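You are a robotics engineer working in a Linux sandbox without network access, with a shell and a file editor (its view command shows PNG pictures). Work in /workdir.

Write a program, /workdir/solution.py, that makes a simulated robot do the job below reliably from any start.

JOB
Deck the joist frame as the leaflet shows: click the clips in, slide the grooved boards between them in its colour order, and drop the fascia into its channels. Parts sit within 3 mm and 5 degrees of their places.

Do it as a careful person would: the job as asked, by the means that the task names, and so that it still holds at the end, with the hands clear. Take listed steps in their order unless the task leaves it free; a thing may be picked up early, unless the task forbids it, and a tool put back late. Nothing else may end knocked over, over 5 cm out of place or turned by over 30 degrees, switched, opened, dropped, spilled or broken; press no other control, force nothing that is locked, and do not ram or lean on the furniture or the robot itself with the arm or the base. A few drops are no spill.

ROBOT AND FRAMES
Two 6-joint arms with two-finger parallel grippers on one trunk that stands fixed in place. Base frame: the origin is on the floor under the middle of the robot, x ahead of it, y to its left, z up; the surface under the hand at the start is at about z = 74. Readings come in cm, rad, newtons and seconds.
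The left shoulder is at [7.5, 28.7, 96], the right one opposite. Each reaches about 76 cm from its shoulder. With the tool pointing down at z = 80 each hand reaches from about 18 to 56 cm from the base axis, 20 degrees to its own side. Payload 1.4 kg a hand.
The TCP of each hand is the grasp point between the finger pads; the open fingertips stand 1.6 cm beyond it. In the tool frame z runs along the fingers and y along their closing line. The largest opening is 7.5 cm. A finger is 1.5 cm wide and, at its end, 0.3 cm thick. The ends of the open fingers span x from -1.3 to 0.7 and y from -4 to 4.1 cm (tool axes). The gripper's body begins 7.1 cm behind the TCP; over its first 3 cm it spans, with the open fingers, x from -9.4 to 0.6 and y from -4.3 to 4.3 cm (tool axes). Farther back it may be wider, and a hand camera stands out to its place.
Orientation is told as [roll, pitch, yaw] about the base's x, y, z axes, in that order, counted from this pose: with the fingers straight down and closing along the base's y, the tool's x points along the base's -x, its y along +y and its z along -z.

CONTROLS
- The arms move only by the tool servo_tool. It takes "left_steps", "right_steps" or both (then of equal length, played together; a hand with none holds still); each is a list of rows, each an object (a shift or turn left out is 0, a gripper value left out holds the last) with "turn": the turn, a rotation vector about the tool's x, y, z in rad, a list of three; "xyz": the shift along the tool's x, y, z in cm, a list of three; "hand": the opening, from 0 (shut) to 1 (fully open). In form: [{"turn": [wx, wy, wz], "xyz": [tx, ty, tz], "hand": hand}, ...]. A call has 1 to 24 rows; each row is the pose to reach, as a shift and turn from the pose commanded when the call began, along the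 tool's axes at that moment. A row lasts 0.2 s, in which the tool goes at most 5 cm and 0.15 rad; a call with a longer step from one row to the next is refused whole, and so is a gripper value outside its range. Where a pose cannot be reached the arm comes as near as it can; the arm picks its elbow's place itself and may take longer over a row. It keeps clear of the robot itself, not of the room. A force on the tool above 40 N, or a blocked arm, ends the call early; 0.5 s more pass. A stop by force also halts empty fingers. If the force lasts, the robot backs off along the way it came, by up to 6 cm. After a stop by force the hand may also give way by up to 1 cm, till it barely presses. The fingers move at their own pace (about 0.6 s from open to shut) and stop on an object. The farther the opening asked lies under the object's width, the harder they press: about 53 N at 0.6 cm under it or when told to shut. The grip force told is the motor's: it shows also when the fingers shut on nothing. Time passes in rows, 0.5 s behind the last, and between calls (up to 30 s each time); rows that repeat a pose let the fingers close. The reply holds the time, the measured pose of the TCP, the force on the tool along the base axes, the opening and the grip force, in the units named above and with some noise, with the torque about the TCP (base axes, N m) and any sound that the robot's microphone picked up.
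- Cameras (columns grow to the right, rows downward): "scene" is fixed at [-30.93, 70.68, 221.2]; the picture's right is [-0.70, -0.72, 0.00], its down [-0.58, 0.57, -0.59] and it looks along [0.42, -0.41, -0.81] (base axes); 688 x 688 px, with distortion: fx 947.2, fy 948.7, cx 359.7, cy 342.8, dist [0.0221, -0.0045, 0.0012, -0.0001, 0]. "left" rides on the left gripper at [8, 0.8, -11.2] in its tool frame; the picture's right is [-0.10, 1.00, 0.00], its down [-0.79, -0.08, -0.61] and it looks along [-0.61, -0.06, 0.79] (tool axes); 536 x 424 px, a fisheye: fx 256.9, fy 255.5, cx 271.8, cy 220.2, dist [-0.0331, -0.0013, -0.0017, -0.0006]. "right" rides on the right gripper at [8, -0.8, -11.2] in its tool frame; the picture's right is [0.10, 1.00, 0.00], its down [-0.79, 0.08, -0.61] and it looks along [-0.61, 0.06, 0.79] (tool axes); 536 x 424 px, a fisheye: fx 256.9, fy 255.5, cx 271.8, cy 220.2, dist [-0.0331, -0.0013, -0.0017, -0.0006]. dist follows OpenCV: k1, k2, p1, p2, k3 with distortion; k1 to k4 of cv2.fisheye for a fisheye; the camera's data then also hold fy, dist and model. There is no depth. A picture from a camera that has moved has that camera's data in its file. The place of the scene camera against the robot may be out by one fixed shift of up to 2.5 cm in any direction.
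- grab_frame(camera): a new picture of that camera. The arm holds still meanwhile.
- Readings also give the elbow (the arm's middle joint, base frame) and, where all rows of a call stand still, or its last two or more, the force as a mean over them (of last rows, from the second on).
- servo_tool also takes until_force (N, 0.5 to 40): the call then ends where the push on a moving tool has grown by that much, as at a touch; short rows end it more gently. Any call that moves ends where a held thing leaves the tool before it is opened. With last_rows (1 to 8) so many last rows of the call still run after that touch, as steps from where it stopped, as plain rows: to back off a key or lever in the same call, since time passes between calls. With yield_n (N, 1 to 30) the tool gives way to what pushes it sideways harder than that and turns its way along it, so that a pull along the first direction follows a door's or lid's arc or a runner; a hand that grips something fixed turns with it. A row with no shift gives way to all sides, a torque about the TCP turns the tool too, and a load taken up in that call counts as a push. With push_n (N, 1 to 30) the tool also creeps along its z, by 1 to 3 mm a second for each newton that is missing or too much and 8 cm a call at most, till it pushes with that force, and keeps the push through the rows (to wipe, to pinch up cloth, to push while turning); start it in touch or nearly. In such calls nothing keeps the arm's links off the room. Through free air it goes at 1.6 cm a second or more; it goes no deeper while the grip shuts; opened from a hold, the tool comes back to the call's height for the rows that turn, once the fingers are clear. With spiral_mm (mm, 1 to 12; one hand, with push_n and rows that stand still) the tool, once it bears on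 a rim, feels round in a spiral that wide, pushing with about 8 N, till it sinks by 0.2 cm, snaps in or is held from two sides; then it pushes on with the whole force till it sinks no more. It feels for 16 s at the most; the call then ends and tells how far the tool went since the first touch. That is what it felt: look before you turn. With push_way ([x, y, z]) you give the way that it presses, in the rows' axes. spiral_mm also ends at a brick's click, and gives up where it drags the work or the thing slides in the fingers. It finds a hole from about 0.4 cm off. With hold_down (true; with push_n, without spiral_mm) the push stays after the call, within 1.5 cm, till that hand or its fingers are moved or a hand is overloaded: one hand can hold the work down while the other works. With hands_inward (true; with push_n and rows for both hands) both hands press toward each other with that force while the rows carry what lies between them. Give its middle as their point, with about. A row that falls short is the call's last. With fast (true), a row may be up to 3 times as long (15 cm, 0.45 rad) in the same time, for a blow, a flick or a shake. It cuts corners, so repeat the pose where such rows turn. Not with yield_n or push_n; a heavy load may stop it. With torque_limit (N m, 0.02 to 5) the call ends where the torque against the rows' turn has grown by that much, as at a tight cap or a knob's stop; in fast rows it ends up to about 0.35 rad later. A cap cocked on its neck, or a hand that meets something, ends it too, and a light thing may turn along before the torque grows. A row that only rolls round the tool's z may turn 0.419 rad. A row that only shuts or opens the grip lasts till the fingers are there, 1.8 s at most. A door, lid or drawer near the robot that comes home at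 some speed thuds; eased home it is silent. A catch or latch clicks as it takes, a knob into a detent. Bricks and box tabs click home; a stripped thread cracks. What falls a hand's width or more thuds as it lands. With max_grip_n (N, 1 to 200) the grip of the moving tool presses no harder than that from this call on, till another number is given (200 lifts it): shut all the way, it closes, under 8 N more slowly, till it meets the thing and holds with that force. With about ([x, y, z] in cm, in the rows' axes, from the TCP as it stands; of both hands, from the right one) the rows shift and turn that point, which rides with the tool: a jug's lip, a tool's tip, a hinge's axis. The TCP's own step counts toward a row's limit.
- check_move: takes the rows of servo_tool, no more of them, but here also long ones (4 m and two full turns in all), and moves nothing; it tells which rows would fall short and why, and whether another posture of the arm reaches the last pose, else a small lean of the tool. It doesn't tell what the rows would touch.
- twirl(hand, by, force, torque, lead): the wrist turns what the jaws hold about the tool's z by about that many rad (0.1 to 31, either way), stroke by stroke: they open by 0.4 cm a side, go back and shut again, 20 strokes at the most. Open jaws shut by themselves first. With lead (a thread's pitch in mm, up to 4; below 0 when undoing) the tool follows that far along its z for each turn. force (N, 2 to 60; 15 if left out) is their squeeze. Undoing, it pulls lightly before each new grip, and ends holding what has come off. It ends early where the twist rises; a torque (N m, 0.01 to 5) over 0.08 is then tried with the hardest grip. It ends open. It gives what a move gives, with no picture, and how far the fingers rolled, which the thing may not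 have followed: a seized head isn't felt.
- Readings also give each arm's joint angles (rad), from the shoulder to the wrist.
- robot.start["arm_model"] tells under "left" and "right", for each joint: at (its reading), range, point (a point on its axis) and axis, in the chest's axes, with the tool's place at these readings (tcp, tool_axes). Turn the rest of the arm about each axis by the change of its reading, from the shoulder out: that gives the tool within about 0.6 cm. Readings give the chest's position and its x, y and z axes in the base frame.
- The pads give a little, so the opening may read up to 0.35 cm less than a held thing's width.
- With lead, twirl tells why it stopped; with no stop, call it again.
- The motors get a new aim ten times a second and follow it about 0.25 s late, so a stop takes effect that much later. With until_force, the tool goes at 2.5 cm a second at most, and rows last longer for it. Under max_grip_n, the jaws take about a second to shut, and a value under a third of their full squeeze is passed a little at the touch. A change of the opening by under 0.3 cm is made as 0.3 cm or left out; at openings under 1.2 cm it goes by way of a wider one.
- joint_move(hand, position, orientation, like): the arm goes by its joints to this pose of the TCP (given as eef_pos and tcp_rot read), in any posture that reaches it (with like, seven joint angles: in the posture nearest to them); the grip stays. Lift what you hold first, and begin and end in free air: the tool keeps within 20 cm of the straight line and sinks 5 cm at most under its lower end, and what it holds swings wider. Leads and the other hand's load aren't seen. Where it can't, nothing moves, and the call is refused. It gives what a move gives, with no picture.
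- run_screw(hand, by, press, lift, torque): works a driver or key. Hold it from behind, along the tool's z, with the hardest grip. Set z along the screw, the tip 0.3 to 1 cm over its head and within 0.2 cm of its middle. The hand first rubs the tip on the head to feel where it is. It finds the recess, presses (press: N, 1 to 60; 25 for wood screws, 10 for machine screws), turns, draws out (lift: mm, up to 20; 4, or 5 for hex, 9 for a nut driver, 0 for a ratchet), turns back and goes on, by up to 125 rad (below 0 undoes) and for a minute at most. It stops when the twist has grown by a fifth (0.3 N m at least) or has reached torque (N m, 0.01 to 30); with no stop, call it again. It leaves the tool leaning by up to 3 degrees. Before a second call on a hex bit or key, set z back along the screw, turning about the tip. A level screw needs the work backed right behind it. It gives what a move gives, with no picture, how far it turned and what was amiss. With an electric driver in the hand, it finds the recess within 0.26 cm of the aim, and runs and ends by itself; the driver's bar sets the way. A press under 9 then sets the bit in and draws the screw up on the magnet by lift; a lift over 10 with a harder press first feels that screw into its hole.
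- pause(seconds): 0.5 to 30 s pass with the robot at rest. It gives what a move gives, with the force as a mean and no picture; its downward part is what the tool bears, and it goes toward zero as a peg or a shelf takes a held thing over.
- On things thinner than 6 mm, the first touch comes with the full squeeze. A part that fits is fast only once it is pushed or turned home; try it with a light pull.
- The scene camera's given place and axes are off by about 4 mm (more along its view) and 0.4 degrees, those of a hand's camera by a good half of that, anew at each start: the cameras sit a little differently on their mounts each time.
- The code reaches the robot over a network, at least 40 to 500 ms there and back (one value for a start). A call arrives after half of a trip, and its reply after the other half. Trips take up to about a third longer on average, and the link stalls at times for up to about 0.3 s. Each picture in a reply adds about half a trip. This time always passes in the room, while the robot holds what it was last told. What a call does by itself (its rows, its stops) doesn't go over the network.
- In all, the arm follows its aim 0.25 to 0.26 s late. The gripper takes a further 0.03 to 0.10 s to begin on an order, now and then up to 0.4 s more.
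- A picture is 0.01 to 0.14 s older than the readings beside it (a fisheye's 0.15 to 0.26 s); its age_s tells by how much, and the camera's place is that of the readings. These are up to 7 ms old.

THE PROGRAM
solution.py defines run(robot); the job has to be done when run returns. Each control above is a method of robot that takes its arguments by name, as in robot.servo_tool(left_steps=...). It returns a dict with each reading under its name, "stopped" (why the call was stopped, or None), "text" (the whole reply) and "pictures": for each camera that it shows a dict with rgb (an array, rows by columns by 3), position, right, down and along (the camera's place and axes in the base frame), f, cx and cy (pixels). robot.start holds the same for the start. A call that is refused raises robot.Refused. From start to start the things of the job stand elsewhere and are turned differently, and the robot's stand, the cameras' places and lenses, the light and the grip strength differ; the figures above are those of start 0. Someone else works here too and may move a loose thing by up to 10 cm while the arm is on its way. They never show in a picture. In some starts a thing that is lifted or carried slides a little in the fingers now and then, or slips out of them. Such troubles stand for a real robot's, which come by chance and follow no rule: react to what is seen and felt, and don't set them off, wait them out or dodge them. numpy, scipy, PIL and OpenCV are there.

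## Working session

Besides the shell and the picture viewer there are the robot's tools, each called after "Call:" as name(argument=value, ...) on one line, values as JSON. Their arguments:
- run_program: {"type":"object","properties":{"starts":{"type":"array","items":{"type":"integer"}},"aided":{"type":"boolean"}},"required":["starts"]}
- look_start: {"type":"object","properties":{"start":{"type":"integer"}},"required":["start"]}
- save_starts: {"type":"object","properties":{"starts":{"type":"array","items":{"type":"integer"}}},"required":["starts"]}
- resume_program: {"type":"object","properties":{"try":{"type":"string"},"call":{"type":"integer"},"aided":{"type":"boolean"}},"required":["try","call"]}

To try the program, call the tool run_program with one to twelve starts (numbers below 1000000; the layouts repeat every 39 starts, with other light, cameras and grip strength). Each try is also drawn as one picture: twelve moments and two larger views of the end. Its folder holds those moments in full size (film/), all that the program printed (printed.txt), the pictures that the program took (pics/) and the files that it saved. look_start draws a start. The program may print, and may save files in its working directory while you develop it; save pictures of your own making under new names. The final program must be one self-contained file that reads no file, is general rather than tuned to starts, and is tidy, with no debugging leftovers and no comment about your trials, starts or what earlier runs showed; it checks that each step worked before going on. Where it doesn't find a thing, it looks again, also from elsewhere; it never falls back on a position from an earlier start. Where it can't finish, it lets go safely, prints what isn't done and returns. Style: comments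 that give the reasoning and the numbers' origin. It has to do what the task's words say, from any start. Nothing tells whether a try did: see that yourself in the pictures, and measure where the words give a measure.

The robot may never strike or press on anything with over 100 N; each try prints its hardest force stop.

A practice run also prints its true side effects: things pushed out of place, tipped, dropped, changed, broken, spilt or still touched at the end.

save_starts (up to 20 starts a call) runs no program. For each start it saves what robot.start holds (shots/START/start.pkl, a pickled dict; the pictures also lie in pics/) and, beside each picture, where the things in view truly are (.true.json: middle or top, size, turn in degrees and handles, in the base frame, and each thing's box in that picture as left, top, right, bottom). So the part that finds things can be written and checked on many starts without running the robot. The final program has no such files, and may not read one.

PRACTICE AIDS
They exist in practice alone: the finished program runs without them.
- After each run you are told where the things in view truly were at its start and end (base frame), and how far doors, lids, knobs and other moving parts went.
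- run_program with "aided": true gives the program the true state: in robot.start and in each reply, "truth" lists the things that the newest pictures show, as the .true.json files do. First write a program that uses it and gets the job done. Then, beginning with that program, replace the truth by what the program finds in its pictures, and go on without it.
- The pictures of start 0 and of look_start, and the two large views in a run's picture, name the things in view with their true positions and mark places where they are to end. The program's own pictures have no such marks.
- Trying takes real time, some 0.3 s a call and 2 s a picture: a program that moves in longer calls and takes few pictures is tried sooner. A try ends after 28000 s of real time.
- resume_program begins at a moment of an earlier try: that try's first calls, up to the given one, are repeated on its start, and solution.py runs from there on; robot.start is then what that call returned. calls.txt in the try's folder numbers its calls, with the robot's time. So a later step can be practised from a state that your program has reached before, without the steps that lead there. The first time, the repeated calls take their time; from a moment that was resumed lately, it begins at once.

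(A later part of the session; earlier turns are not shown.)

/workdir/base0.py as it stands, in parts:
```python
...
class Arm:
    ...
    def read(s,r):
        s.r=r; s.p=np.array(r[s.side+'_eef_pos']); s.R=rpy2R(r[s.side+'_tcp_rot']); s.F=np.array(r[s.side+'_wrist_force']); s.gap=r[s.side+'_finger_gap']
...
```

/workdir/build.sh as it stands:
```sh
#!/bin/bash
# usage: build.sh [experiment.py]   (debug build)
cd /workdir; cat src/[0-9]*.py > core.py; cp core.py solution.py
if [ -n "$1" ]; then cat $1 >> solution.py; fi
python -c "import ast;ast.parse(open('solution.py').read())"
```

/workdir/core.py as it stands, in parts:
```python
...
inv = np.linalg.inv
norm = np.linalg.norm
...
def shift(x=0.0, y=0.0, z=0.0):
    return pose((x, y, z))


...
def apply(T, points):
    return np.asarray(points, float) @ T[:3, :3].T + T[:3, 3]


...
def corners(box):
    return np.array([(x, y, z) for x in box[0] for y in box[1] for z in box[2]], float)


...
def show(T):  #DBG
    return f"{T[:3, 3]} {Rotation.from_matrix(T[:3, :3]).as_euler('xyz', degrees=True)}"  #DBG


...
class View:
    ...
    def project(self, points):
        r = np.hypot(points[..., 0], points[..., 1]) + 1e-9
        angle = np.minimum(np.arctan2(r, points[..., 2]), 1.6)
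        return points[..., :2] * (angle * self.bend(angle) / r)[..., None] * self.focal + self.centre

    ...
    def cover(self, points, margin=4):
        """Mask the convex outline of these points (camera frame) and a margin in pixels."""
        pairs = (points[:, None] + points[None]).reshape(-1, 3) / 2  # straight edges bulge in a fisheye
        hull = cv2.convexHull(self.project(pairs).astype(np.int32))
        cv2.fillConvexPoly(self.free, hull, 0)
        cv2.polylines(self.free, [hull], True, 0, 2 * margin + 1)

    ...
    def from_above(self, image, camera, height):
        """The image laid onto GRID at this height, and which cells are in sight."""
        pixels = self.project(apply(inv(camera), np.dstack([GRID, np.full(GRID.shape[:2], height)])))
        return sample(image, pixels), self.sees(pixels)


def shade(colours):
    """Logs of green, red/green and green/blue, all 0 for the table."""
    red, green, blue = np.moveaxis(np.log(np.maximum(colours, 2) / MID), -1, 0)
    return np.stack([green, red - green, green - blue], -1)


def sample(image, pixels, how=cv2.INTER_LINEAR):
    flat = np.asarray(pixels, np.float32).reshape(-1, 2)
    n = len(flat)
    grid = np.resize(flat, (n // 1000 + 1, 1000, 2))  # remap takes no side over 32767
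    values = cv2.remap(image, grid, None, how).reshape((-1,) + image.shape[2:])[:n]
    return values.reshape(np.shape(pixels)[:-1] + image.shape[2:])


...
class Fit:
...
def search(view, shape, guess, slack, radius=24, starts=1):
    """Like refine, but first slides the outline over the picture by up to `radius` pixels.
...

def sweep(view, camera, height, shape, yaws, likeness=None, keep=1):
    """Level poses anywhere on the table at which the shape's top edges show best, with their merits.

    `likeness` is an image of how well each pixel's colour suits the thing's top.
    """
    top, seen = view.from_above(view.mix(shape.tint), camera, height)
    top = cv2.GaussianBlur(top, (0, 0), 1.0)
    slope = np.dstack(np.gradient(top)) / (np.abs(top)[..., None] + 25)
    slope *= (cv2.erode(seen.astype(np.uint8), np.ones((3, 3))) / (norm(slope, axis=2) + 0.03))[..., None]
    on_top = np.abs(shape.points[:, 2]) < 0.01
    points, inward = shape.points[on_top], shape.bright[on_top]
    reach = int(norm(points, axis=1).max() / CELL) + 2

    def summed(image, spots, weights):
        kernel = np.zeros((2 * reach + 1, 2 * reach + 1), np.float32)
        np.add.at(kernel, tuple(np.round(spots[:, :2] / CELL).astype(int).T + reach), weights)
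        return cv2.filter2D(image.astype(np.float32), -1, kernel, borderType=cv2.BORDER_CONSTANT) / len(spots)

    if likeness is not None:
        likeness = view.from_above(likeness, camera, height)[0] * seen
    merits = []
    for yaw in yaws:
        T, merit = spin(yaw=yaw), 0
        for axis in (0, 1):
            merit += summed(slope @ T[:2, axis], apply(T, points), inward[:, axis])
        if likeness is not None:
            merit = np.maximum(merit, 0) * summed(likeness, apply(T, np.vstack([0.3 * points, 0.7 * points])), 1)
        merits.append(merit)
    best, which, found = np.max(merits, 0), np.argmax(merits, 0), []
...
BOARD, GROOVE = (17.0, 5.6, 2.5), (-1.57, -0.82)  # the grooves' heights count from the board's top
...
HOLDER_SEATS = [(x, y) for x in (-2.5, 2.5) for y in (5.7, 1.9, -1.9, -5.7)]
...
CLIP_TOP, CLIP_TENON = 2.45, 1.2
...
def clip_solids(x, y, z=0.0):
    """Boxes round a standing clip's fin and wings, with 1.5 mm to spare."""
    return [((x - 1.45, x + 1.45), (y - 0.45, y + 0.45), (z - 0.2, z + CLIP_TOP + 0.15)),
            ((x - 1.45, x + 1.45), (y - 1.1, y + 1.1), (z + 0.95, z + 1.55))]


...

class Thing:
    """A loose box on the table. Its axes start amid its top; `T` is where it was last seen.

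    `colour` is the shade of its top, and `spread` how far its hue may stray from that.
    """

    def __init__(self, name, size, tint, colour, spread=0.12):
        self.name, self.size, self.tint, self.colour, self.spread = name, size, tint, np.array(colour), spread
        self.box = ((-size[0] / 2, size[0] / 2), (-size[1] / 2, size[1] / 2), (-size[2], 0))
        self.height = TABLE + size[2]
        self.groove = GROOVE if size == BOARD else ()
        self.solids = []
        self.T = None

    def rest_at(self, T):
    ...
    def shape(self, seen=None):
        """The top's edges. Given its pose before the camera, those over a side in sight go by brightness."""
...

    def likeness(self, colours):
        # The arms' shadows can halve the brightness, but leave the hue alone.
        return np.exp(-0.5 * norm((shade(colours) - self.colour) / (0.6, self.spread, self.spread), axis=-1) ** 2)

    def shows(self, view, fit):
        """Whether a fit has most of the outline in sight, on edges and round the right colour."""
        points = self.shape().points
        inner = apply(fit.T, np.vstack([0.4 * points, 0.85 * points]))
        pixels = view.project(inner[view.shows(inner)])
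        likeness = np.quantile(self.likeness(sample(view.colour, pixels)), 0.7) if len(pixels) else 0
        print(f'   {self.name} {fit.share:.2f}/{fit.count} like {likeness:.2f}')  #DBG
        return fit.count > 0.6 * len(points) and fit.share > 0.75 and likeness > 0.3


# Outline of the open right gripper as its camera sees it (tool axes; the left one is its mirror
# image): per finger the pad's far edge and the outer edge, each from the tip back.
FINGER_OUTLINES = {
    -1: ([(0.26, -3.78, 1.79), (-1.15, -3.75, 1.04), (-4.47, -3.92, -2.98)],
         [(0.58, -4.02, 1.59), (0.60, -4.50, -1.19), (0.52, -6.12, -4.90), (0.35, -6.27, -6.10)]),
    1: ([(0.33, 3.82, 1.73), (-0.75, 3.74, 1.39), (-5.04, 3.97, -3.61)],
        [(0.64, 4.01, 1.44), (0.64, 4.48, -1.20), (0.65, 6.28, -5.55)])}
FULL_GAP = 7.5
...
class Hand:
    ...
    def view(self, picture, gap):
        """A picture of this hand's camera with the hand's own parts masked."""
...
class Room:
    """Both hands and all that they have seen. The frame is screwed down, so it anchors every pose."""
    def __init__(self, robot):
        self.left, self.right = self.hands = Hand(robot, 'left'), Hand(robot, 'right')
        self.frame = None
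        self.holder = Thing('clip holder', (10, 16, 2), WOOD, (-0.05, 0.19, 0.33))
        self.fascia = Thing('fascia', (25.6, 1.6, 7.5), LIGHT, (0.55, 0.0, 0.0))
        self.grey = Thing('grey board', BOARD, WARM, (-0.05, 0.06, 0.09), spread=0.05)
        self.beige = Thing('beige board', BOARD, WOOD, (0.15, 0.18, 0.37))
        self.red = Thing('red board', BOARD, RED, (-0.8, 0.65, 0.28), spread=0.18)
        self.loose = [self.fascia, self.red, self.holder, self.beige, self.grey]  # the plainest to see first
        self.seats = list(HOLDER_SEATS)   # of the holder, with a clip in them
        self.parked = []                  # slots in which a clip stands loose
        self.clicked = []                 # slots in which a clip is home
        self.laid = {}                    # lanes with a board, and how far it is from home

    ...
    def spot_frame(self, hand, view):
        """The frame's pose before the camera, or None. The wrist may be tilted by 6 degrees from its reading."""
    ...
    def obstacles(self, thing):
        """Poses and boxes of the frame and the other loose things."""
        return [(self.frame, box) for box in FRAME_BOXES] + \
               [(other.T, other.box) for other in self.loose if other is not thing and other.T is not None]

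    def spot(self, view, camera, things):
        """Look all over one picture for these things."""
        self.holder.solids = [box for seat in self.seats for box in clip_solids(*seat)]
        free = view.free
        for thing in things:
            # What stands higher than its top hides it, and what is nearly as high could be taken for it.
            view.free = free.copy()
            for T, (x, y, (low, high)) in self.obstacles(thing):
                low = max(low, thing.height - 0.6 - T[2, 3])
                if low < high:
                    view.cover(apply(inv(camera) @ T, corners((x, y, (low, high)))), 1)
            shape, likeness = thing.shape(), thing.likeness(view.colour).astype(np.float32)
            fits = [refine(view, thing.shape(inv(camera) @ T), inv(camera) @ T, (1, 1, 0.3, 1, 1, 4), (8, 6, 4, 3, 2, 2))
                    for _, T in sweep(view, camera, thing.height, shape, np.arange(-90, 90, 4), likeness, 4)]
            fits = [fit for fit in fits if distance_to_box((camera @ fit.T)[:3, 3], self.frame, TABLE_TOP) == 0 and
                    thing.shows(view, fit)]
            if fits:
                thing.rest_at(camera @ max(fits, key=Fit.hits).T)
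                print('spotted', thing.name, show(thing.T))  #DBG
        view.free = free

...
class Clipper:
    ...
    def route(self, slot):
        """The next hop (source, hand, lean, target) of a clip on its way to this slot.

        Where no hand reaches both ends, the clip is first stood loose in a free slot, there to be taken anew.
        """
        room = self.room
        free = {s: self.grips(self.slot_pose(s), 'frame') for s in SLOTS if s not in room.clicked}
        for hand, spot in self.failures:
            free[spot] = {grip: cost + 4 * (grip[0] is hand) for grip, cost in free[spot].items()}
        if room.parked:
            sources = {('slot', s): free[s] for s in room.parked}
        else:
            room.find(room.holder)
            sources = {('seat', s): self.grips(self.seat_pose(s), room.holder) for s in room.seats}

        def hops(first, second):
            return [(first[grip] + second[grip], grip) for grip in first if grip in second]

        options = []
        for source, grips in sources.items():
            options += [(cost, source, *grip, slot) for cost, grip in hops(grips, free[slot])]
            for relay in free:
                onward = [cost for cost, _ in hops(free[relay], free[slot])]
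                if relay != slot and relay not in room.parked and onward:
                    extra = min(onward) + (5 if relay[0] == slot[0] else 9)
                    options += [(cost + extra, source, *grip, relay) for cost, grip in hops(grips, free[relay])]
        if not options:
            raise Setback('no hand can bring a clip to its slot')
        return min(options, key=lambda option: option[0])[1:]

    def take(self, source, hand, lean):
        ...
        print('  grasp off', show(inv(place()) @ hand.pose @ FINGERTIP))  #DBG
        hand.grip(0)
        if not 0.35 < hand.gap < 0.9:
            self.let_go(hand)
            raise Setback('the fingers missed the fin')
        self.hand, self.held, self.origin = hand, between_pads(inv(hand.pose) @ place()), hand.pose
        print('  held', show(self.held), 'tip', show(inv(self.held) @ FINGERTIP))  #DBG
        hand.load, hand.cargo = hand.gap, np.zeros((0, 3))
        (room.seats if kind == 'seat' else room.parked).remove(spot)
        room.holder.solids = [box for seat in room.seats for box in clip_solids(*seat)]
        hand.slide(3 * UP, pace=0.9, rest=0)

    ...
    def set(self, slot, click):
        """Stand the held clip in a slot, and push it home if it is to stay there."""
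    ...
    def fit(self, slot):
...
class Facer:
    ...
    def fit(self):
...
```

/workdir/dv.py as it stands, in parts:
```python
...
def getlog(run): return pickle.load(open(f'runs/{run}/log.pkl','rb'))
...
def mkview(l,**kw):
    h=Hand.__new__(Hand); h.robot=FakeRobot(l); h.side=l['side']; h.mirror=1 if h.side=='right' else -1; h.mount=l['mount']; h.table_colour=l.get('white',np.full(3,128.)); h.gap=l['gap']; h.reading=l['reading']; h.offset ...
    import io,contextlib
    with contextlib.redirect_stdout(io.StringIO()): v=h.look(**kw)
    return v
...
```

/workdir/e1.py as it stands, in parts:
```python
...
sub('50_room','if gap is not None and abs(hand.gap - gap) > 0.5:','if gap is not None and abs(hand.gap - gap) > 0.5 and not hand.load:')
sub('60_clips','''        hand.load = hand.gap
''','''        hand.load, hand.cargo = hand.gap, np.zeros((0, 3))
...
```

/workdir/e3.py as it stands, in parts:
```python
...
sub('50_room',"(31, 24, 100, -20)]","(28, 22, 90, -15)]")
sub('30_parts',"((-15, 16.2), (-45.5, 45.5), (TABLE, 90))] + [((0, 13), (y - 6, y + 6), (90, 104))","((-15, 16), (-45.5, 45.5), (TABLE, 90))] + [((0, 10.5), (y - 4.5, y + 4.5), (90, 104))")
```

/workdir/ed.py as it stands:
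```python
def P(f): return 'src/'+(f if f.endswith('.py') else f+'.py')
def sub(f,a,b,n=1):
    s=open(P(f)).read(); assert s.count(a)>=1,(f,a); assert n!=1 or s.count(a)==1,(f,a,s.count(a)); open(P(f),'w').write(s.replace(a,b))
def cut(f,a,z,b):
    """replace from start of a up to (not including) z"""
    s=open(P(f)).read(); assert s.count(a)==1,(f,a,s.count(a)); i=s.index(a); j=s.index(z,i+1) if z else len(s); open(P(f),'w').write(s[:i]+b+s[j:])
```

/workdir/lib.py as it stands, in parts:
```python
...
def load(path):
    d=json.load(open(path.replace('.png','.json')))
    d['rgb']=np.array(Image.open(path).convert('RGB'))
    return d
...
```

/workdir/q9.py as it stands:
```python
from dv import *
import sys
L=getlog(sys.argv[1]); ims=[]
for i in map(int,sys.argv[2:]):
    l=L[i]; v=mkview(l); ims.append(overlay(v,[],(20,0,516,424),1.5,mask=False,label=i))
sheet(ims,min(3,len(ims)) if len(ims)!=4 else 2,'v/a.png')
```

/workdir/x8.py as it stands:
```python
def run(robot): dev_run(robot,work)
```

View /workdir/v/a.png

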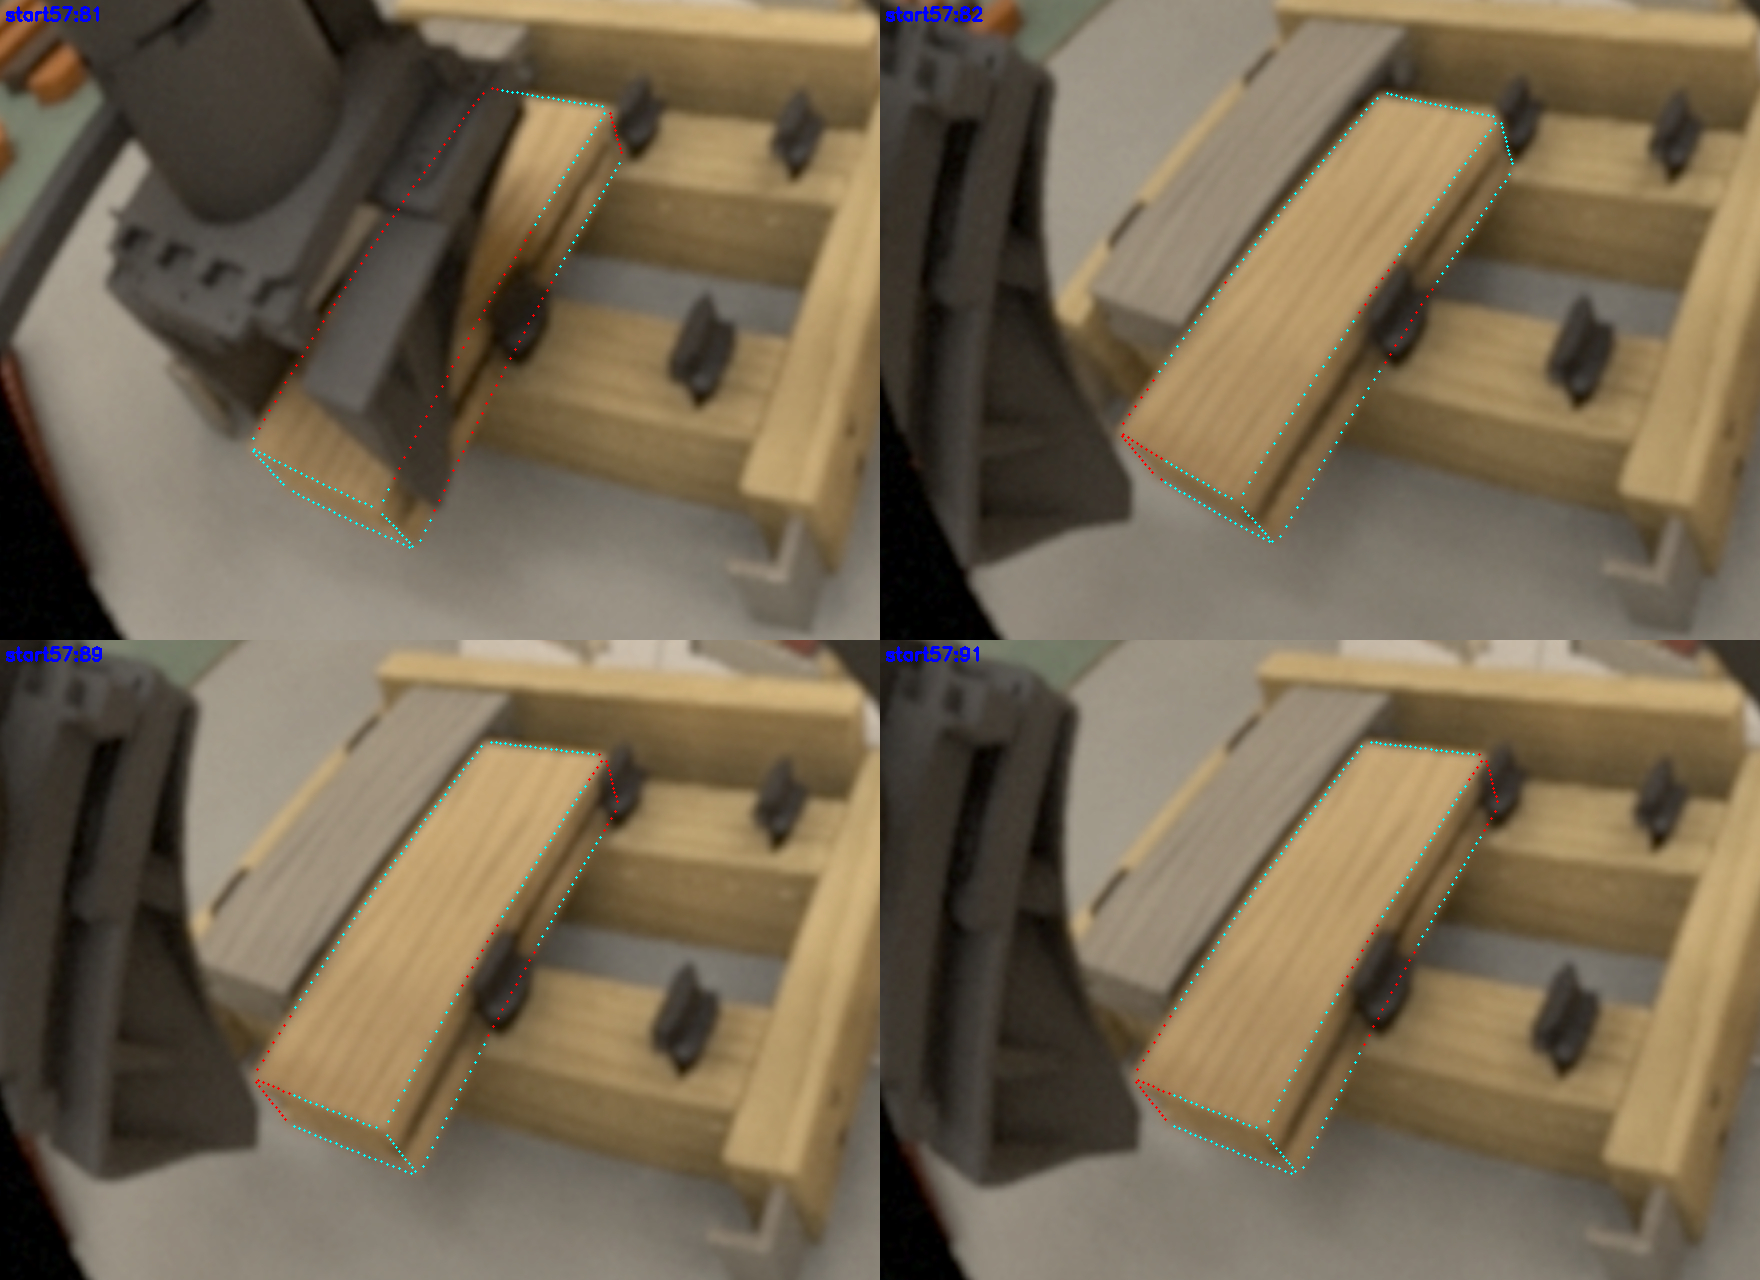

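```bash
cd /workdir && cat > c1.py <<'E'
import re,sys,glob
for f in sorted(glob.glob(f'runs/{sys.argv[1]}_start*/trace.txt')):
    L=[re.sub(r' +',' ',l).replace('[ ','[').replace(' ]',']') for l in open(f).read().split('\n')]
    for i,l in enumerate(L):
        if ' n=21 ' in l and 'gap 5.' in l and L[i-1].startswith(' nose'):
            before=L[i-1][6:]; pic=[x for x in L[i-8:i] if x.startswith(' pic')]
            c=[x for x in L[i+1:i+7] if x.startswith('! caught')]
            after=L[i+1][6:]
            w=[x for x in L[i+1:i+7] if x.startswith(' watch')] if c else []
            lag=re.search(r'lag \[[^\]]*\]',l).group(0)
            print(f[9:16],pic[-1].split()[1] if pic else '','C' if c else '-',before,'->',after,lag,w[-1][7:] if w else '')
E
python c1.py 036 | cut -c1-190
```

```text
start41 55 C [-6.29 0. 0.52] [0.7 -1.68 -0.18] -> [-6.22 0.09 -1.23] [1.07 1.19 -0.21] lag [-2.07 0.33 0.35] 0.90/114 off [-0.28 0.01 0.63] [0.37 -7.75 -0.74]
start41 59 C [-6.24 0.04 0.33] [-0.31 -0.09 -0.25] -> [-6.21 0.13 -1.11] [0.46 2.61 -0.3] lag [-1.69 0.24 0.58] 0.90/104 off [-0.26 -0.07 0.62] [0.16 -5.65 -0.5]
start41 64 - [-6. -0.11 0.11] [-0.61 -0.08 -0.14] -> [-4.29 -0.17 -0.2] [-0.5 0.04 -0.28] lag [0.06 0.06 0.23] 
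start41 80 - [-6.09 -0.34 0.24] [0.01 -0.97 -0.96] -> [-4.13 -0.27 0.15] [0.03 -1.77 -0.77] lag [0.04 0.16 0.13] 
start41 94 - [-6.14 0.01 -0.15] [0.5 -0.6 -0.75] -> [-4.5 0.29 -0.33] [1.08 -0.27 -0.66] lag [-0.28 0.53 -0.38] 
start44 66 C [-6.3 0.18 0.44] [0.4 -2.13 -0.18] -> [-6.21 0.29 -1.44] [0.29 1.07 -0.52] lag [-2.28 0.59 -0.04] 0.92/114 off [-0.3 0.05 0.62] [0.29 -7.96 -0.64]
start44 70 - [-5.91 -0.34 0.2] [-0.09 -0.53 -0.07] -> [-4.34 -0.25 -0.34] [0.09 -0.7 0.02] lag [-0.25 -0.08 0.06] 
start44 90 - [-5.76 -0.44 0.35] [-0.07 -1.37 -0.91] -> [-4.19 -0.34 -0.27] [0.03 -1.56 -1.13] lag [-0.15 -0.05 0.29] 
start44 106 C [-6.14 -1.09 -0.2] [-1.62 -3.05 -0.8] -> [-5.89 -0.73 -0.39] [-0.1 -1.42 -2.16] lag [-1.83 0.73 0.09] 0.92/109 off [-0.2 -0.19 0.09] [0.15 -0.28 -0.32]
start44 110 - [-6.23 0. -0.34] [0.17 -0.11 0.2] -> [-4.74 0.37 -0.38] [0.7 -0. 0.31] lag [-0.43 0.43 -0.15] 
start45 51 C [-6.16 -0.15 -0.12] [-0.28 -0.05 -0.31] -> [-6.06 -0.03 -0.68] [0.72 2.24 -1.9] lag [-1.68 0.87 0.13] 0.82/120 off [-0.14 -0.1 0.28] [-0.24 -1.94 -0.49]
start45 55 - [-6.23 -0.08 -0.16] [-0.01 -0.7 -0.48] -> [-4.54 0.2 -0.2] [0.44 -1.05 -0.33] lag [0.12 0.46 -0.05] 
start45 71 - [-6.27 -0.2 -0.03] [-0.55 -0.64 -0.54] -> [-4.61 0.12 -0.08] [-0.04 -0.51 -0.43] lag [-0.14 0.57 -0.24] 
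start45 87 C [-6.03 -0.17 -0.32] [-0.12 -0.05 -0.91] -> [-5.91 0.03 -0.4] [1.08 1.62 -2.15] lag [-1.56 0.73 0.03] 0.86/128 off [-0.05 -0.11 0.05] [0.16 0.5 0.06]
start45 90 - [-6.16 -0.18 0.11] [-0.39 -0.24 -0.2] -> [-4.67 0.32 -0.3] [0.52 0.17 -0.07] lag [-0.18 0.83 -0.51] 
start52 63 - [-6.06 -0.3 0.21] [0.59 -0.45 -0.53] -> [-4.33 -0.12 -0.09] [0.79 -1.03 -0.14] lag [-0.72 0.52 0.28] 
start52 76 - [-6.1 -0.24 0.14] [1.07 -0.98 -0.85] -> [-4.31 -0.03 0.01] [0.87 -1.79 -0.07] lag [-0.54 0.41 0.16] 
start52 90 C [-6.2 -0.04 -0.24] [1.09 -0.31 -0.41] -> [-6.06 0.04 -0.41] [2.12 1.72 -1.65] lag [-1.53 0.27 1.03] 0.95/110 off [-0.13 -0.01 -0.] [0.22 -0.9 -0.39]
start52 93 - [-6.22 0. 0.26] [0.01 -0.99 -0.26] -> [-4.57 0.31 -0.37] [0.41 -0.83 0.3] lag [-0.26 0.27 0.29] 
start56 73 C [-6.12 -0.14 -0.06] [-0.12 -0.26 -0.69] -> [-6.03 -0.13 -0.55] [0.99 1.71 -2.15] lag [-2.57 0.97 -0.05] 0.93/152 off [-0.04 -0.05 0.14] [0.4 -1.47 -0.05]
start56 77 - [-6.03 0.01 -0.07] [0.17 -1.23 0.39] -> [-4.18 0.14 -0.11] [0.56 -1.75 0.37] lag [-0.5 0.52 -0.04] 
start56 90 - [-6.07 -0.1 -0.05] [0.5 -0.45 -0.66] -> [-4.34 0.14 -0.09] [1. -0.74 -0.51] lag [-0.87 0.62 -0.48] 
start56 105 - [-5.89 0.06 0.17] [0.05 -0.99 -0.47] -> [-4.31 0.47 -0.42] [0.76 -0.77 -0.35] lag [-0.43 0.4 0.16] 
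start57 66 - [-5.86 -0.3 0.3] [0.25 -1.51 -0.85] -> [-3.83 -0.28 0.32] [0.03 -2.84 -0.22] lag [-0.31 0.03 0.29] 
start57 79 - [-5.97 -0.25 0.3] [1.19 -0.97 -0.8] -> [-4.58 -0.18 -0.01] [1.22 -1.02 -0.23] lag [-0.46 -0. 1.14] 
start59 81 - [-6.22 -0.08 -0.12] [0.19 -0.45 -0.29] -> [-4.09 0.13 -0.1] [0.55 -1.76 -0.1] lag [-0.43 0.88 -0.42] 
start59 96 C [-6.21 -0.32 0.04] [-0.18 -0.02 -0.99] -> [-6.14 -0.24 -0.56] [0.64 2.07 -2.47] lag [-2.04 1.01 0.04] 0.84/141 off [-0.18 -0.19 0.37] [0.15 -2.24 -0.68]
start59 100 - [-6.26 -0.3 0.02] [0.39 -1.27 -0.22] -> [-4.69 -0.05 -0.2] [0.78 -1.39 0.03] lag [-0.47 0.77 -0.15] 
start59 118 - [-6.15 0.05 -0.33] [0.67 -0.49 -0.47] -> [-4.71 0.47 -0.4] [1.34 -0.08 -0.25] lag [-0.29 0.58 0.31] 
start62 53 - [-5.92 -0.32 0.3] [0.41 -1.87 -0.13] -> [-5.07 -0.12 -0.9] [0.45 -0.33 -0.06] lag [-0.73 -0.04 0.33] 
start62 69 - [-6.3 -0.03 0.] [0.48 -1.06 -0.91] -> [-4.63 0.13 -0.06] [0.77 -1.46 -0.69] lag [-0.09 0.07 0.25] 
start62 86 - [-6.16 -0.04 0.01] [0.01 -0.22 -0.32] -> [-4.62 0.22 -0.18] [0.48 -0.05 -0.16] lag [-0.4 0.45 -0.23] 
start63 55 - [-5.99 -0.13 0.1] [-0.6 -0.15 0.37] -> [-4.02 0.03 -0.05] [-0.08 -1.29 0.51] lag [0.25 0.18 0.21] 
start63 69 C [-6.48 -0.47 0.05] [0.3 -0.08 -0.02] -> [-6.24 -0.34 -0.09] [1.55 1.52 -1.41] lag [-1.55 0.53 0.3] 0.85/129 off [1.3 -0.14 0.17] [-0.23 0.55 0.45]
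start63 72 - [-6.1 -0.1 0.02] [-0.85 -0.2 0.18] -> [-4.48 0.02 -0.01] [-0.56 -0.2 -0.07] lag [-0.13 0.38 -0.03] 
start63 89 - [-6.16 -0.02 0.15] [-0.15 0.15 0.26] -> [-4.66 0.29 -0.29] [0.47 0.44 0.44] lag [-0.39 0.49 -0.19] 
start64 73 - [-6.02 -0.09 0.07] [0.7 0.14 0.28] -> [-3.87 -0.03 0.1] [0.7 -1.29 0.47] lag [0.24 -0.15 0.19] 
start64 87 - [-6.07 -0.07 -0.03] [0.93 -0.58 -0.63] -> [-4.16 0.08 0.02] [0.82 -1.5 -0.07] lag [-0.03 -0.08 -0.02] 
start64 101 C [-6.17 -0.14 -0.11] [0.11 -0.45 -0.55] -> [-6.03 -0.1 -0.15] [1.55 1.16 -1.52] lag [-1.82 0.17 0.49] 0.95/130 off [-0.12 -0.08 0.07] [0.12 0.17 0.05]
start64 104 C [-6.03 -0.01 1.3] [-0.61 -1.22 0.12] -> [-5.93 -0.17 0.02] [0.43 0.4 -1.03] lag [-1.58 0.06 0.84] 0.92/131 off [-0.27 -0.07 0.67] [0.49 -4.94 0.48]
start64 108 - [-6.09 -0.1 -0.15] [0.42 -1.05 -0.35] -> [-4.41 0.04 -0.11] [0.64 -1.27 -0.19] lag [-0.08 -0.04 0.09] 
```

```bash
cd /workdir && sed -n 1,75p runs/036_start58/trace.txt | sed -e 's/ \+/ /g' | grep -v "^ [lr] t=" | cut -c1-150; python q9.py 036_start58 3 4 5
```

```text
 pic 0 left
calib left 0.9722222222222222 72 [ 7.8 0.79 -11.09] [-37.84 0.07 95.63]
 pic 1 left
spot frame 0.9932432432432432 296
 pic 2 right
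calib right 1.0 72 [ 8.17 -0.97 -11.35] [-37.78 0.02 84.48]
 pic 3 right
spot frame 0.9936305732484076 314
frame [53.36 4.9 79. ] [0. 0. 0.07]
table [135.86 128.35 112.93] 0.5642144115426558
table [137.66 126.76 110.72] 0.5047371510019284
 fascia 1.00/164 like 1.00
 fascia 0.88/164 like 1.00
 fascia 0.90/164 like 1.00
 fascia 0.80/164 like 1.00
spotted fascia [ 43.42 -25.81 81.5 ] [ 0. 0. 81.86]
 clip holder 0.71/112 like 0.94
 clip holder 0.92/114 like 0.94
 clip holder 0.69/114 like 0.94
 clip holder 0.75/112 like 0.94
spotted clip holder [54.91 34.96 76. ] [ 0. 0. 69.7]
 red board 0.99/134 like 0.99
 red board 0.70/134 like 0.98
 red board 0.71/123 like 0.99
 red board 0.60/134 like 0.98
spotted red board [38.43 27.91 76.5 ] [ 0. 0. -68.05]
 beige board 0.60/106 like 0.76
 beige board 0.59/101 like 0.75
 beige board 0.78/72 like 0.81
 beige board 0.78/72 like 0.81
 grey board 1.00/119 like 0.96
 grey board 1.00/119 like 0.96
 grey board 1.00/119 like 0.96
 grey board 0.54/118 like 0.96
spotted grey board [56.75 25.34 76.5 ] [ 0. 0. -3.42]
HOP ('seat', (-2.5, 5.7)) left 30 (5.0, 9.6)
 pic 4 left
 clip holder 0.76/102 moved [3.19 0.24 0.77] [0.78 4.54 3.01]
 at [56.26 38.94 76. ] [ 0. 0. 72.69] twist [ 3.61 -0.51 1.62]
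Setback: the clip holder has been moved.
! 16.0 12.0 the clip holder has been moved
HOP ('seat', (-2.5, 5.7)) left 30 (5.0, 9.6)
 pic 5 left
 clip holder 0.73/103 moved [ 0.35 -0.01 -0.24] [0.77 3.1 0.62]
 at [56.76 39.94 76. ] [ 0. 0. 73.28] twist [ 6.34 -2.18 1.66]
 pic 6 left
 clip holder 0.77/96 moved [-0.38 0.04 -0.26] [0.28 0.38 0.31]
 at [56.69 39.64 76. ] [ 0. 0. 73.59] twist [ 6.62 -2.56 1.68]
 pic 7 left
 clip holder 0.79/96 moved [-0.21 0.03 -0.12] [ 0.03 0.36 -0.22]
 at [56.63 39.51 76. ] [ 0. 0. 73.37] twist [ 6.96 -2.69 1.68]
 grasp off [-0.26 0.04 1.56] [-179.62 30.54 179.87]
Setback: the fingers missed the fin.
! 28.1 12.0 the fingers missed the fin
HOP ('seat', (-2.5, 5.7)) left 30 (5.0, 9.6)
 pic 8 left
 clip holder 0.73/103 moved [ 0.5 -0.08 -0.06] [0.37 5.61 0.49]
 at [57.28 41.15 76. ] [ 0. 0. 73.85] twist [12.21 -4.68 1.67]
 pic 9 left
 clip holder 0.77/103 moved [-0.65 0.1 -0.97] [1.36 6.91 1.03]
```

View /workdir/v/a.png

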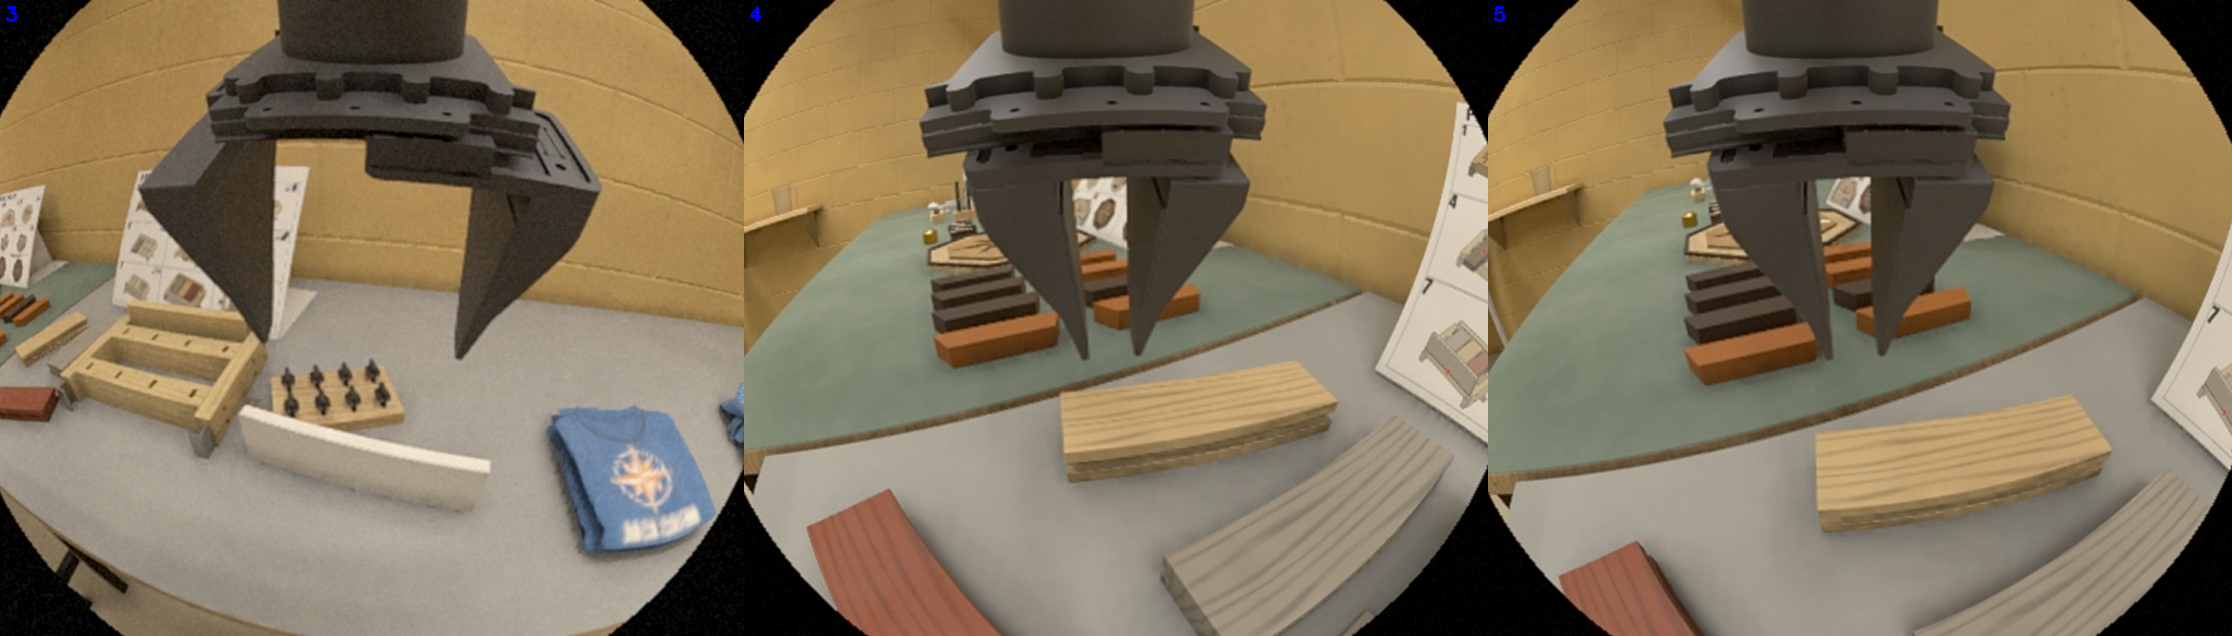

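```bash
cd /workdir && cat dv.py; cat > s1.py <<'E'
from dv import *
L=getlog('036_start58'); l=L[3]; v=mkview(l)
class S: start=pickle.load(open('shots/4/start.pkl','rb'))
room=Room(S); room.frame=shift(53.36,4.9,79)
h=room.right; h.mount=l['mount']; h.reading=l['reading']; h.gap=7.5
v=h.view(l['picture'],7.5); h.table_colour=np.array([137.66,126.76,110.72]); v=h.view(l['picture'],7.5)
cam=room.frame@inv(room.spot_frame(h,v))
room.spot(v,cam,[room.fascia])
th=room.holder
for T,(x,y,(low,high)) in room.obstacles(th):
    low=max(low,th.height-0.6-T[2,3])
    if low<high: v.cover(apply(inv(cam)@T,corners((x,y,(low,high)))),1)
th.solids=[box for seat in room.seats for box in clip_solids(*seat)]
lk=th.likeness(v.colour).astype(np.float32)
for m,T in sweep(v,cam,th.height,th.shape(),np.arange(-90,90,4),lk,12): print(round(m,3),show(T))
E
python s1.py
```

```text
from core import *
from PIL import Image
from lib import sheet
def getlog(run): return pickle.load(open(f'runs/{run}/log.pkl','rb'))
class FakeRobot:
    def __init__(s,l): s.l=l
    def grab_frame(s,camera): return {'pictures':{camera:s.l['picture']}}
def mkview(l,**kw):
    h=Hand.__new__(Hand); h.robot=FakeRobot(l); h.side=l['side']; h.mirror=1 if h.side=='right' else -1; h.mount=l['mount']; h.table_colour=l.get('white',np.full(3,128.)); h.gap=l['gap']; h.reading=l['reading']; h.offset=np.zeros(3); h.twist=np.eye(3); h.reply={'time_s':0}; h.given_mount=inv(l['reading'])@camera_pose(l['picture'])
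    import io,contextlib
    with contextlib.redirect_stdout(io.StringIO()): v=h.look(**kw)
    return v
def overlay(v,items,box=None,k=3,g=1.4,mask=False,label=None):
    im=(255*(v.rgb/255.)**(1/g)).astype(np.uint8)
    if mask: im[v.free==0]=(im[v.free==0]*.6+np.array([0,0,100])*.4).astype(np.uint8)
    im=cv2.resize(im,None,fx=k,fy=k,interpolation=cv2.INTER_CUBIC)
    for shape,T in items:
        px,n,seen=shape.outline(v,T)
        for (u,w),s in zip(px,seen):
            if abs(u)<2000 and abs(w)<2000: cv2.circle(im,(int((u+.5)*k),int((w+.5)*k)),1,(0,255,255) if s else (255,0,0),-1)
    if box is not None: im=im[int(box[1]*k):int(box[3]*k),int(box[0]*k):int(box[2]*k)]
    im=np.ascontiguousarray(im[::-1,::-1])
    if label is not None: cv2.putText(im,str(label),(5,20),0,.6,(0,0,255),2)
    return im
spot frame 0.9936305732484076 314
   fascia 1.00/164 like 1.00
   fascia 0.88/164 like 1.00
   fascia 0.90/164 like 1.00
   fascia 0.80/164 like 1.00
spotted fascia [ 43.38 -25.79  81.5 ] [ 0.    0.   81.79]
0.362 [56.8 38.  76. ] [ 0.  0. 82.]
0.32 [56. 36. 76.] [ 0.  0. 70.]
0.264 [54.8 38.4 76. ] [ 0.  0. 82.]
0.264 [58.8 37.6 76. ] [ 0.  0. 78.]
0.229 [58.  35.6 76. ] [ 0.  0. 74.]
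0.226 [56.4 40.  76. ] [ 0.  0. 78.]
0.21 [58.4 39.6 76. ] [ 0.  0. 66.]
0.206 [ 58.4 -24.   76. ] [  0.   0. -70.]
0.202 [ 57.6 -20.4  76. ] [  0.   0. -66.]
0.194 [ 55.6 -21.2  76. ] [ 0.  0. 22.]
0.192 [60.8 37.2 76. ] [ 0.  0. 74.]
0.189 [54.  36.4 76. ] [ 0.  0. 70.]
```

```bash
cd /workdir && cp -r src src_036 && python - <<'E'
from ed import *
sub('20_vision','''def sweep(view, camera, height, shape, yaws, likeness=None, keep=1):
    """Level poses anywhere on the table at which the shape's top edges show best, with their merits.

    `likeness` is an image of how well each pixel's colour suits the thing's top.
    """''','''def sweep(view, camera, height, shape, yaws, cues=(), keep=1):
    """Level poses anywhere on the table at which the shape's top edges show best, with their merits.

    A cue is a rating of colours, and points at one height on the thing whose colours it should rate highly.
    """''')
sub('20_vision','''    if likeness is not None:
        likeness = view.from_above(likeness, camera, height)[0] * seen
''','''    cues = [(np.multiply(*view.from_above(rate(view.colour).astype(np.float32), camera, height + spots[0, 2])), spots)
            for rate, spots in cues]
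''')
sub('20_vision','''        if likeness is not None:
            merit = np.maximum(merit, 0) * summed(likeness, apply(T, np.vstack([0.3 * points, 0.7 * points])), 1)
''','''        for ratings, spots in cues:
            merit = np.maximum(merit, 0) * summed(ratings, apply(T, spots), 1)
''')
sub('30_parts','''        self.solids = []
        self.T = None
''','''        self.seats = []  # where clips stand on it
        self.T = None

    @property
    def solids(self):
        return [box for seat in self.seats for box in clip_solids(*seat)]
''')
cut('30_parts','    def likeness(self, colours):','\n\n# Outline of the open right','''    def likeness(self, colours):
        # The arms' shadows can halve the brightness, but leave the hue alone.
        own = np.exp(-0.5 * norm((shade(colours) - self.colour) / (0.6, self.spread, self.spread), axis=-1) ** 2)
        return np.maximum(own, blackness(colours)) if self.seats else own

    def cues(self):
        """Colours to expect: its own on its top, and black amid each clip."""
        points = self.shape().points
        cues = [(self.likeness, np.vstack([0.4 * points, 0.8 * points]))]
        return cues + [(blackness, np.array([(x, y, CLIP_TOP / 2) for x, y in self.seats]))] * bool(self.seats)

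    def shows(self, view, fit):
        """Whether a fit has most of the outline in sight, on edges and round the right colours."""
        ratings = []
        for rate, spots in self.cues():
            spots = apply(fit.T, spots)
            pixels = view.project(spots[view.shows(spots)])
            ratings.append(np.quantile(rate(sample(view.colour, pixels)), 0.7) if len(pixels) else 0)
        print(f'   {self.name} {fit.share:.2f}/{fit.count} like', np.array(ratings))  #DBG
        return fit.count > 0.55 * len(self.shape().points) and fit.share > 0.75 and min(ratings) > 0.3
''')
sub('30_parts','''class Thing:
''','''def blackness(colours):
    """1 for the clips' colour, which has under half of the table's brightness and none of the wood's hue."""
    green, red, _ = np.moveaxis(shade(colours), -1, 0)
    return np.clip((-0.45 - green) / 0.3, 0, 1) * (red < 0.35)


class Thing:
''')
sub('50_room','''        self.seats = list(HOLDER_SEATS)   # of the holder, with a clip in them
''','''        self.holder.seats = list(HOLDER_SEATS)
''')
sub('50_room','''        self.holder.solids = [box for seat in self.seats for box in clip_solids(*seat)]
''','')
sub('50_room','''            shape, likeness = thing.shape(), thing.likeness(view.colour).astype(np.float32)
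''','')
sub('50_room','''sweep(view, camera, thing.height, shape, np.arange(-90, 90, 4), likeness, 4)]''','''sweep(view, camera, thing.height, thing.shape(), np.arange(-90, 90, 4), thing.cues(), 5)]''')
sub('60_clips','for s in room.seats}','for s in room.holder.seats}')
sub('60_clips','''        (room.seats if kind == 'seat' else room.parked).remove(spot)
        room.holder.solids = [box for seat in room.seats for box in clip_solids(*seat)]
''','''        (room.holder.seats if kind == 'seat' else room.parked).remove(spot)
''')
E
grep -n "seats\|solids" src/*.py | grep -v "^src/[23]0" ; ./build.sh x8.py; cat > s2.py <<'E'
from dv import *
import glob,io,contextlib,sys,os
class S: start=pickle.load(open('shots/4/start.pkl','rb'))
seen=set()
for f in sorted(glob.glob('runs/*/log.pkl'),reverse=True):
    run=f.split('/')[1]; st=int(run.split('start')[1])
    if st in seen or not os.path.exists(f'runs/{run}/trace.txt'): continue
    tr=open(f'runs/{run}/trace.txt').read()
    if not tr.startswith('   l t=') or 'table [' not in tr or tr.count('spot frame')!=2: continue
    L=getlog(run)
    if len(L)<5 or not L[3].get('truth'): continue
    seen.add(st)
    import re
    fr=[float(x) for x in re.search(r'\nframe \[([^\]]*)\]',tr).group(1).split()]
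    tabs=[np.array([float(x) for x in m.split()]) for m in re.findall(r'\ntable \[([^\]]*)\]',tr)]
    room=Room(S); room.frame=shift(*fr); out=io.StringIO()
    truth={t['name']:t for l in L[:8] for t in (l['truth'] or [])}
    with contextlib.redirect_stdout(out):
      for h,l,tab in ((room.right,L[3],tabs[1]),(room.left,L[1],tabs[0])):
        h.mount=l['mount']; h.reading=l['reading']; h.gap=7.5; h.table_colour=tab; v=h.view(l['picture'],7.5)
        cam=room.frame@inv(room.spot_frame(h,v))
        room.spot(v,cam,[t for t in room.loose if (t.size==BOARD)==(h is room.left)])
    res=[]
    for t in room.loose:
        tt=[x for n,x in truth.items() if t.name.split()[0] in n and ('clip' not in n or 'holder' in n) and ('board' in n or 'holder' in n)]
        if t.T is None: res.append(t.name[:4]+':none')
        elif tt:
            d=norm(np.array(tt[0]['centre'][:2])-t.T[:2,3]); 
            if d>1.2: res.append(f'{t.name[:4]}:{d:.1f}')
        else: res.append(t.name[:4]+':?')
    print(st,res,[l[15:] for l in out.getvalue().split('\n') if 'clip holder 0' in l or 'clip holder 1' in l][:3],flush=True)
E
python s2.py
```

```text
src/50_room.py:27:        self.holder.seats = list(HOLDER_SEATS)
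src/50_room.py:43:                  for box in [thing.box] + thing.solids]
src/50_room.py:89:        solids = [box for slot in self.parked + self.clicked for box in clip_solids(*slot)]
src/50_room.py:90:        return solids + [laid_box(lane, short, 0 if short < HOME else 0.2) for lane, short in self.laid.items() if lane != but]
src/60_clips.py:66:            sources = {('seat', s): self.grips(self.seat_pose(s), room.holder) for s in room.holder.seats}
src/60_clips.py:113:        (room.holder.seats if kind == 'seat' else room.parked).remove(spot)
64 [] ['1.00/128 like [1. 1.]', '0.55/124 like [0.99 1.  ]', '0.56/129 like [0.99 0.  ]']
63 [] ['0.99/144 like [1. 1.]', '0.58/128 like [0.98 1.  ]', '0.53/129 like [0.98 1.  ]']
62 ['fasc:none'] ['1.00/128 like [1. 1.]', '0.55/129 like [0.99 1.  ]', '0.52/128 like [0.99 1.  ]']
59 [] ['1.00/142 like [1. 1.]', '0.60/142 like [0.99 1.  ]', '0.59/145 like [0.98 0.  ]']
58 [] ['0.99/95 like [1. 1.]', '0.49/106 like [0.99 1.  ]', '0.63/73 like [0.99 0.  ]']
57 [] ['1.00/128 like [0.99 1.  ]', '0.50/129 like [0.99 1.  ]', '0.60/112 like [0.99 0.  ]']
56 [] ['1.00/129 like [0.99 1.  ]', '0.56/117 like [0.99 1.  ]', '0.56/128 like [0.99 0.  ]']
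52 [] ['0.99/120 like [1. 1.]', '0.71/112 like [0.99 1.  ]', '0.54/125 like [0.99 0.  ]']
47 [] ['1.00/128 like [0.99 1.  ]', '0.54/129 like [0.99 1.  ]', '0.53/129 like [0.99 0.  ]']
45 [] ['1.00/127 like [0.98 1.  ]', '0.55/128 like [0.98 1.  ]', '0.56/129 like [0.98 0.  ]']
44 [] ['1.00/125 like [1. 1.]', '0.68/125 like [0.99 1.  ]', '0.58/126 like [0.99 0.  ]']
41 [] ['1.00/129 like [0.98 1.  ]', '0.57/128 like [0.98 0.  ]', '0.54/128 like [0.98 1.  ]']
22 ['fasc:4.8', 'red :none'] ['1.00/129 like [1. 1.]', '0.55/127 like [0.99 1.  ]', '0.57/128 like [0.99 0.  ]']
9 [] ['1.00/128 like [0.98 1.  ]', '0.52/130 like [0.97 0.  ]', '0.52/128 like [0.98 1.  ]']
7 [] ['1.00/126 like [0.99 1.  ]', '0.53/128 like [0.99 1.  ]', '0.57/129 like [0.99 0.  ]']
4 [] ['1.00/130 like [0.99 1.  ]', '0.50/128 like [0.98 0.79]', '0.50/127 like [0.98 0.63]']
37 [] ['0.95/125 like [1. 1.]', '0.89/92 like [0.99 1.  ]', '0.54/128 like [0.98 0.  ]']
36 [] ['1.00/130 like [1. 1.]', '0.53/128 like [0.99 1.  ]', '0.53/128 like [0.99 1.  ]']
34 [] ['1.00/128 like [0.99 1.  ]', '0.56/128 like [0.98 1.  ]', '0.53/128 like [0.98 0.  ]']
21 [] ['1.00/129 like [0.98 1.  ]', '0.57/127 like [0.97 1.  ]', '0.57/128 like [0.97 0.  ]']
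16 [] ['1.00/108 like [1. 1.]', '0.65/109 like [0.99 1.  ]', '0.55/109 like [0.99 0.  ]']
15 ['fasc:none'] ['1.00/142 like [1. 1.]', '0.57/142 like [0.98 0.  ]', '0.61/124 like [0.98 1.  ]']
12 [] ['1.00/93 like [1. 1.]', '1.00/92 like [1. 1.]', '0.45/106 like [0.99 0.03]']
10 [] ['1.00/128 like [0.99 1.  ]', '0.55/128 like [0.99 0.  ]', '0.51/129 like [0.99 1.  ]']
26 [] ['1.00/108 like [1. 1.]', '0.78/95 like [0.99 1.  ]', '0.52/112 like [0.99 0.  ]']
11 [] ['1.00/128 like [0.98 1.  ]', '1.00/128 like [0.98 1.  ]', '0.55/119 like [0.98 1.  ]']
1 [] ['1.00/128 like [1. 1.]', '0.84/87 like [1. 1.]', '0.55/127 like [0.99 0.  ]']
0 [] ['1.00/130 like [1. 1.]', '0.53/127 like [0.99 1.  ]', '0.52/128 like [0.99 1.  ]']
```

```bash
cd /workdir && ls -d runs/*_start22; f=$(ls -d runs/*_start22 | tail -1); grep -n "fascia" $f/trace.txt | head -20 | cut -c1-140; python - <<E
from dv import *
L=getlog('$f'[5:])
for i,l in enumerate(L[:12]):
    print(i,[(t['centre'],t['yaw']) for t in (l['truth'] or []) if 'fascia' in t['name']])
E
python q9.py ${f#runs/} 1 3
```

```text
runs/030_start22
runs/031_start22
runs/032_start22
runs/033_start22
runs/034_start22
runs/035_start22
14:   fascia 0.82/136 like 0.98
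15:   fascia 0.82/135 like 0.98
16:spotted fascia [ 29.41 -23.59  81.5 ] [ 0.    0.   58.46]
0 [([26.7, -27.6, 77.7], -122.0)]
1 [([26.7, -27.6, 77.7], -122.0)]
2 [([26.7, -27.6, 77.7], -122.0)]
3 [([26.7, -27.6, 77.7], -122.0)]
4 [([26.7, -27.6, 77.7], -122.0)]
5 [([26.7, -27.6, 77.7], -122.0)]
6 [([26.7, -27.6, 77.7], -122.0)]
7 [([26.7, -27.6, 77.7], -122.0)]
8 [([26.7, -27.6, 77.7], -122.0)]
9 [([26.7, -27.6, 77.7], -122.0)]
10 [([26.7, -27.6, 77.7], -122.0)]
11 [([26.7, -27.6, 77.7], -122.0)]
```

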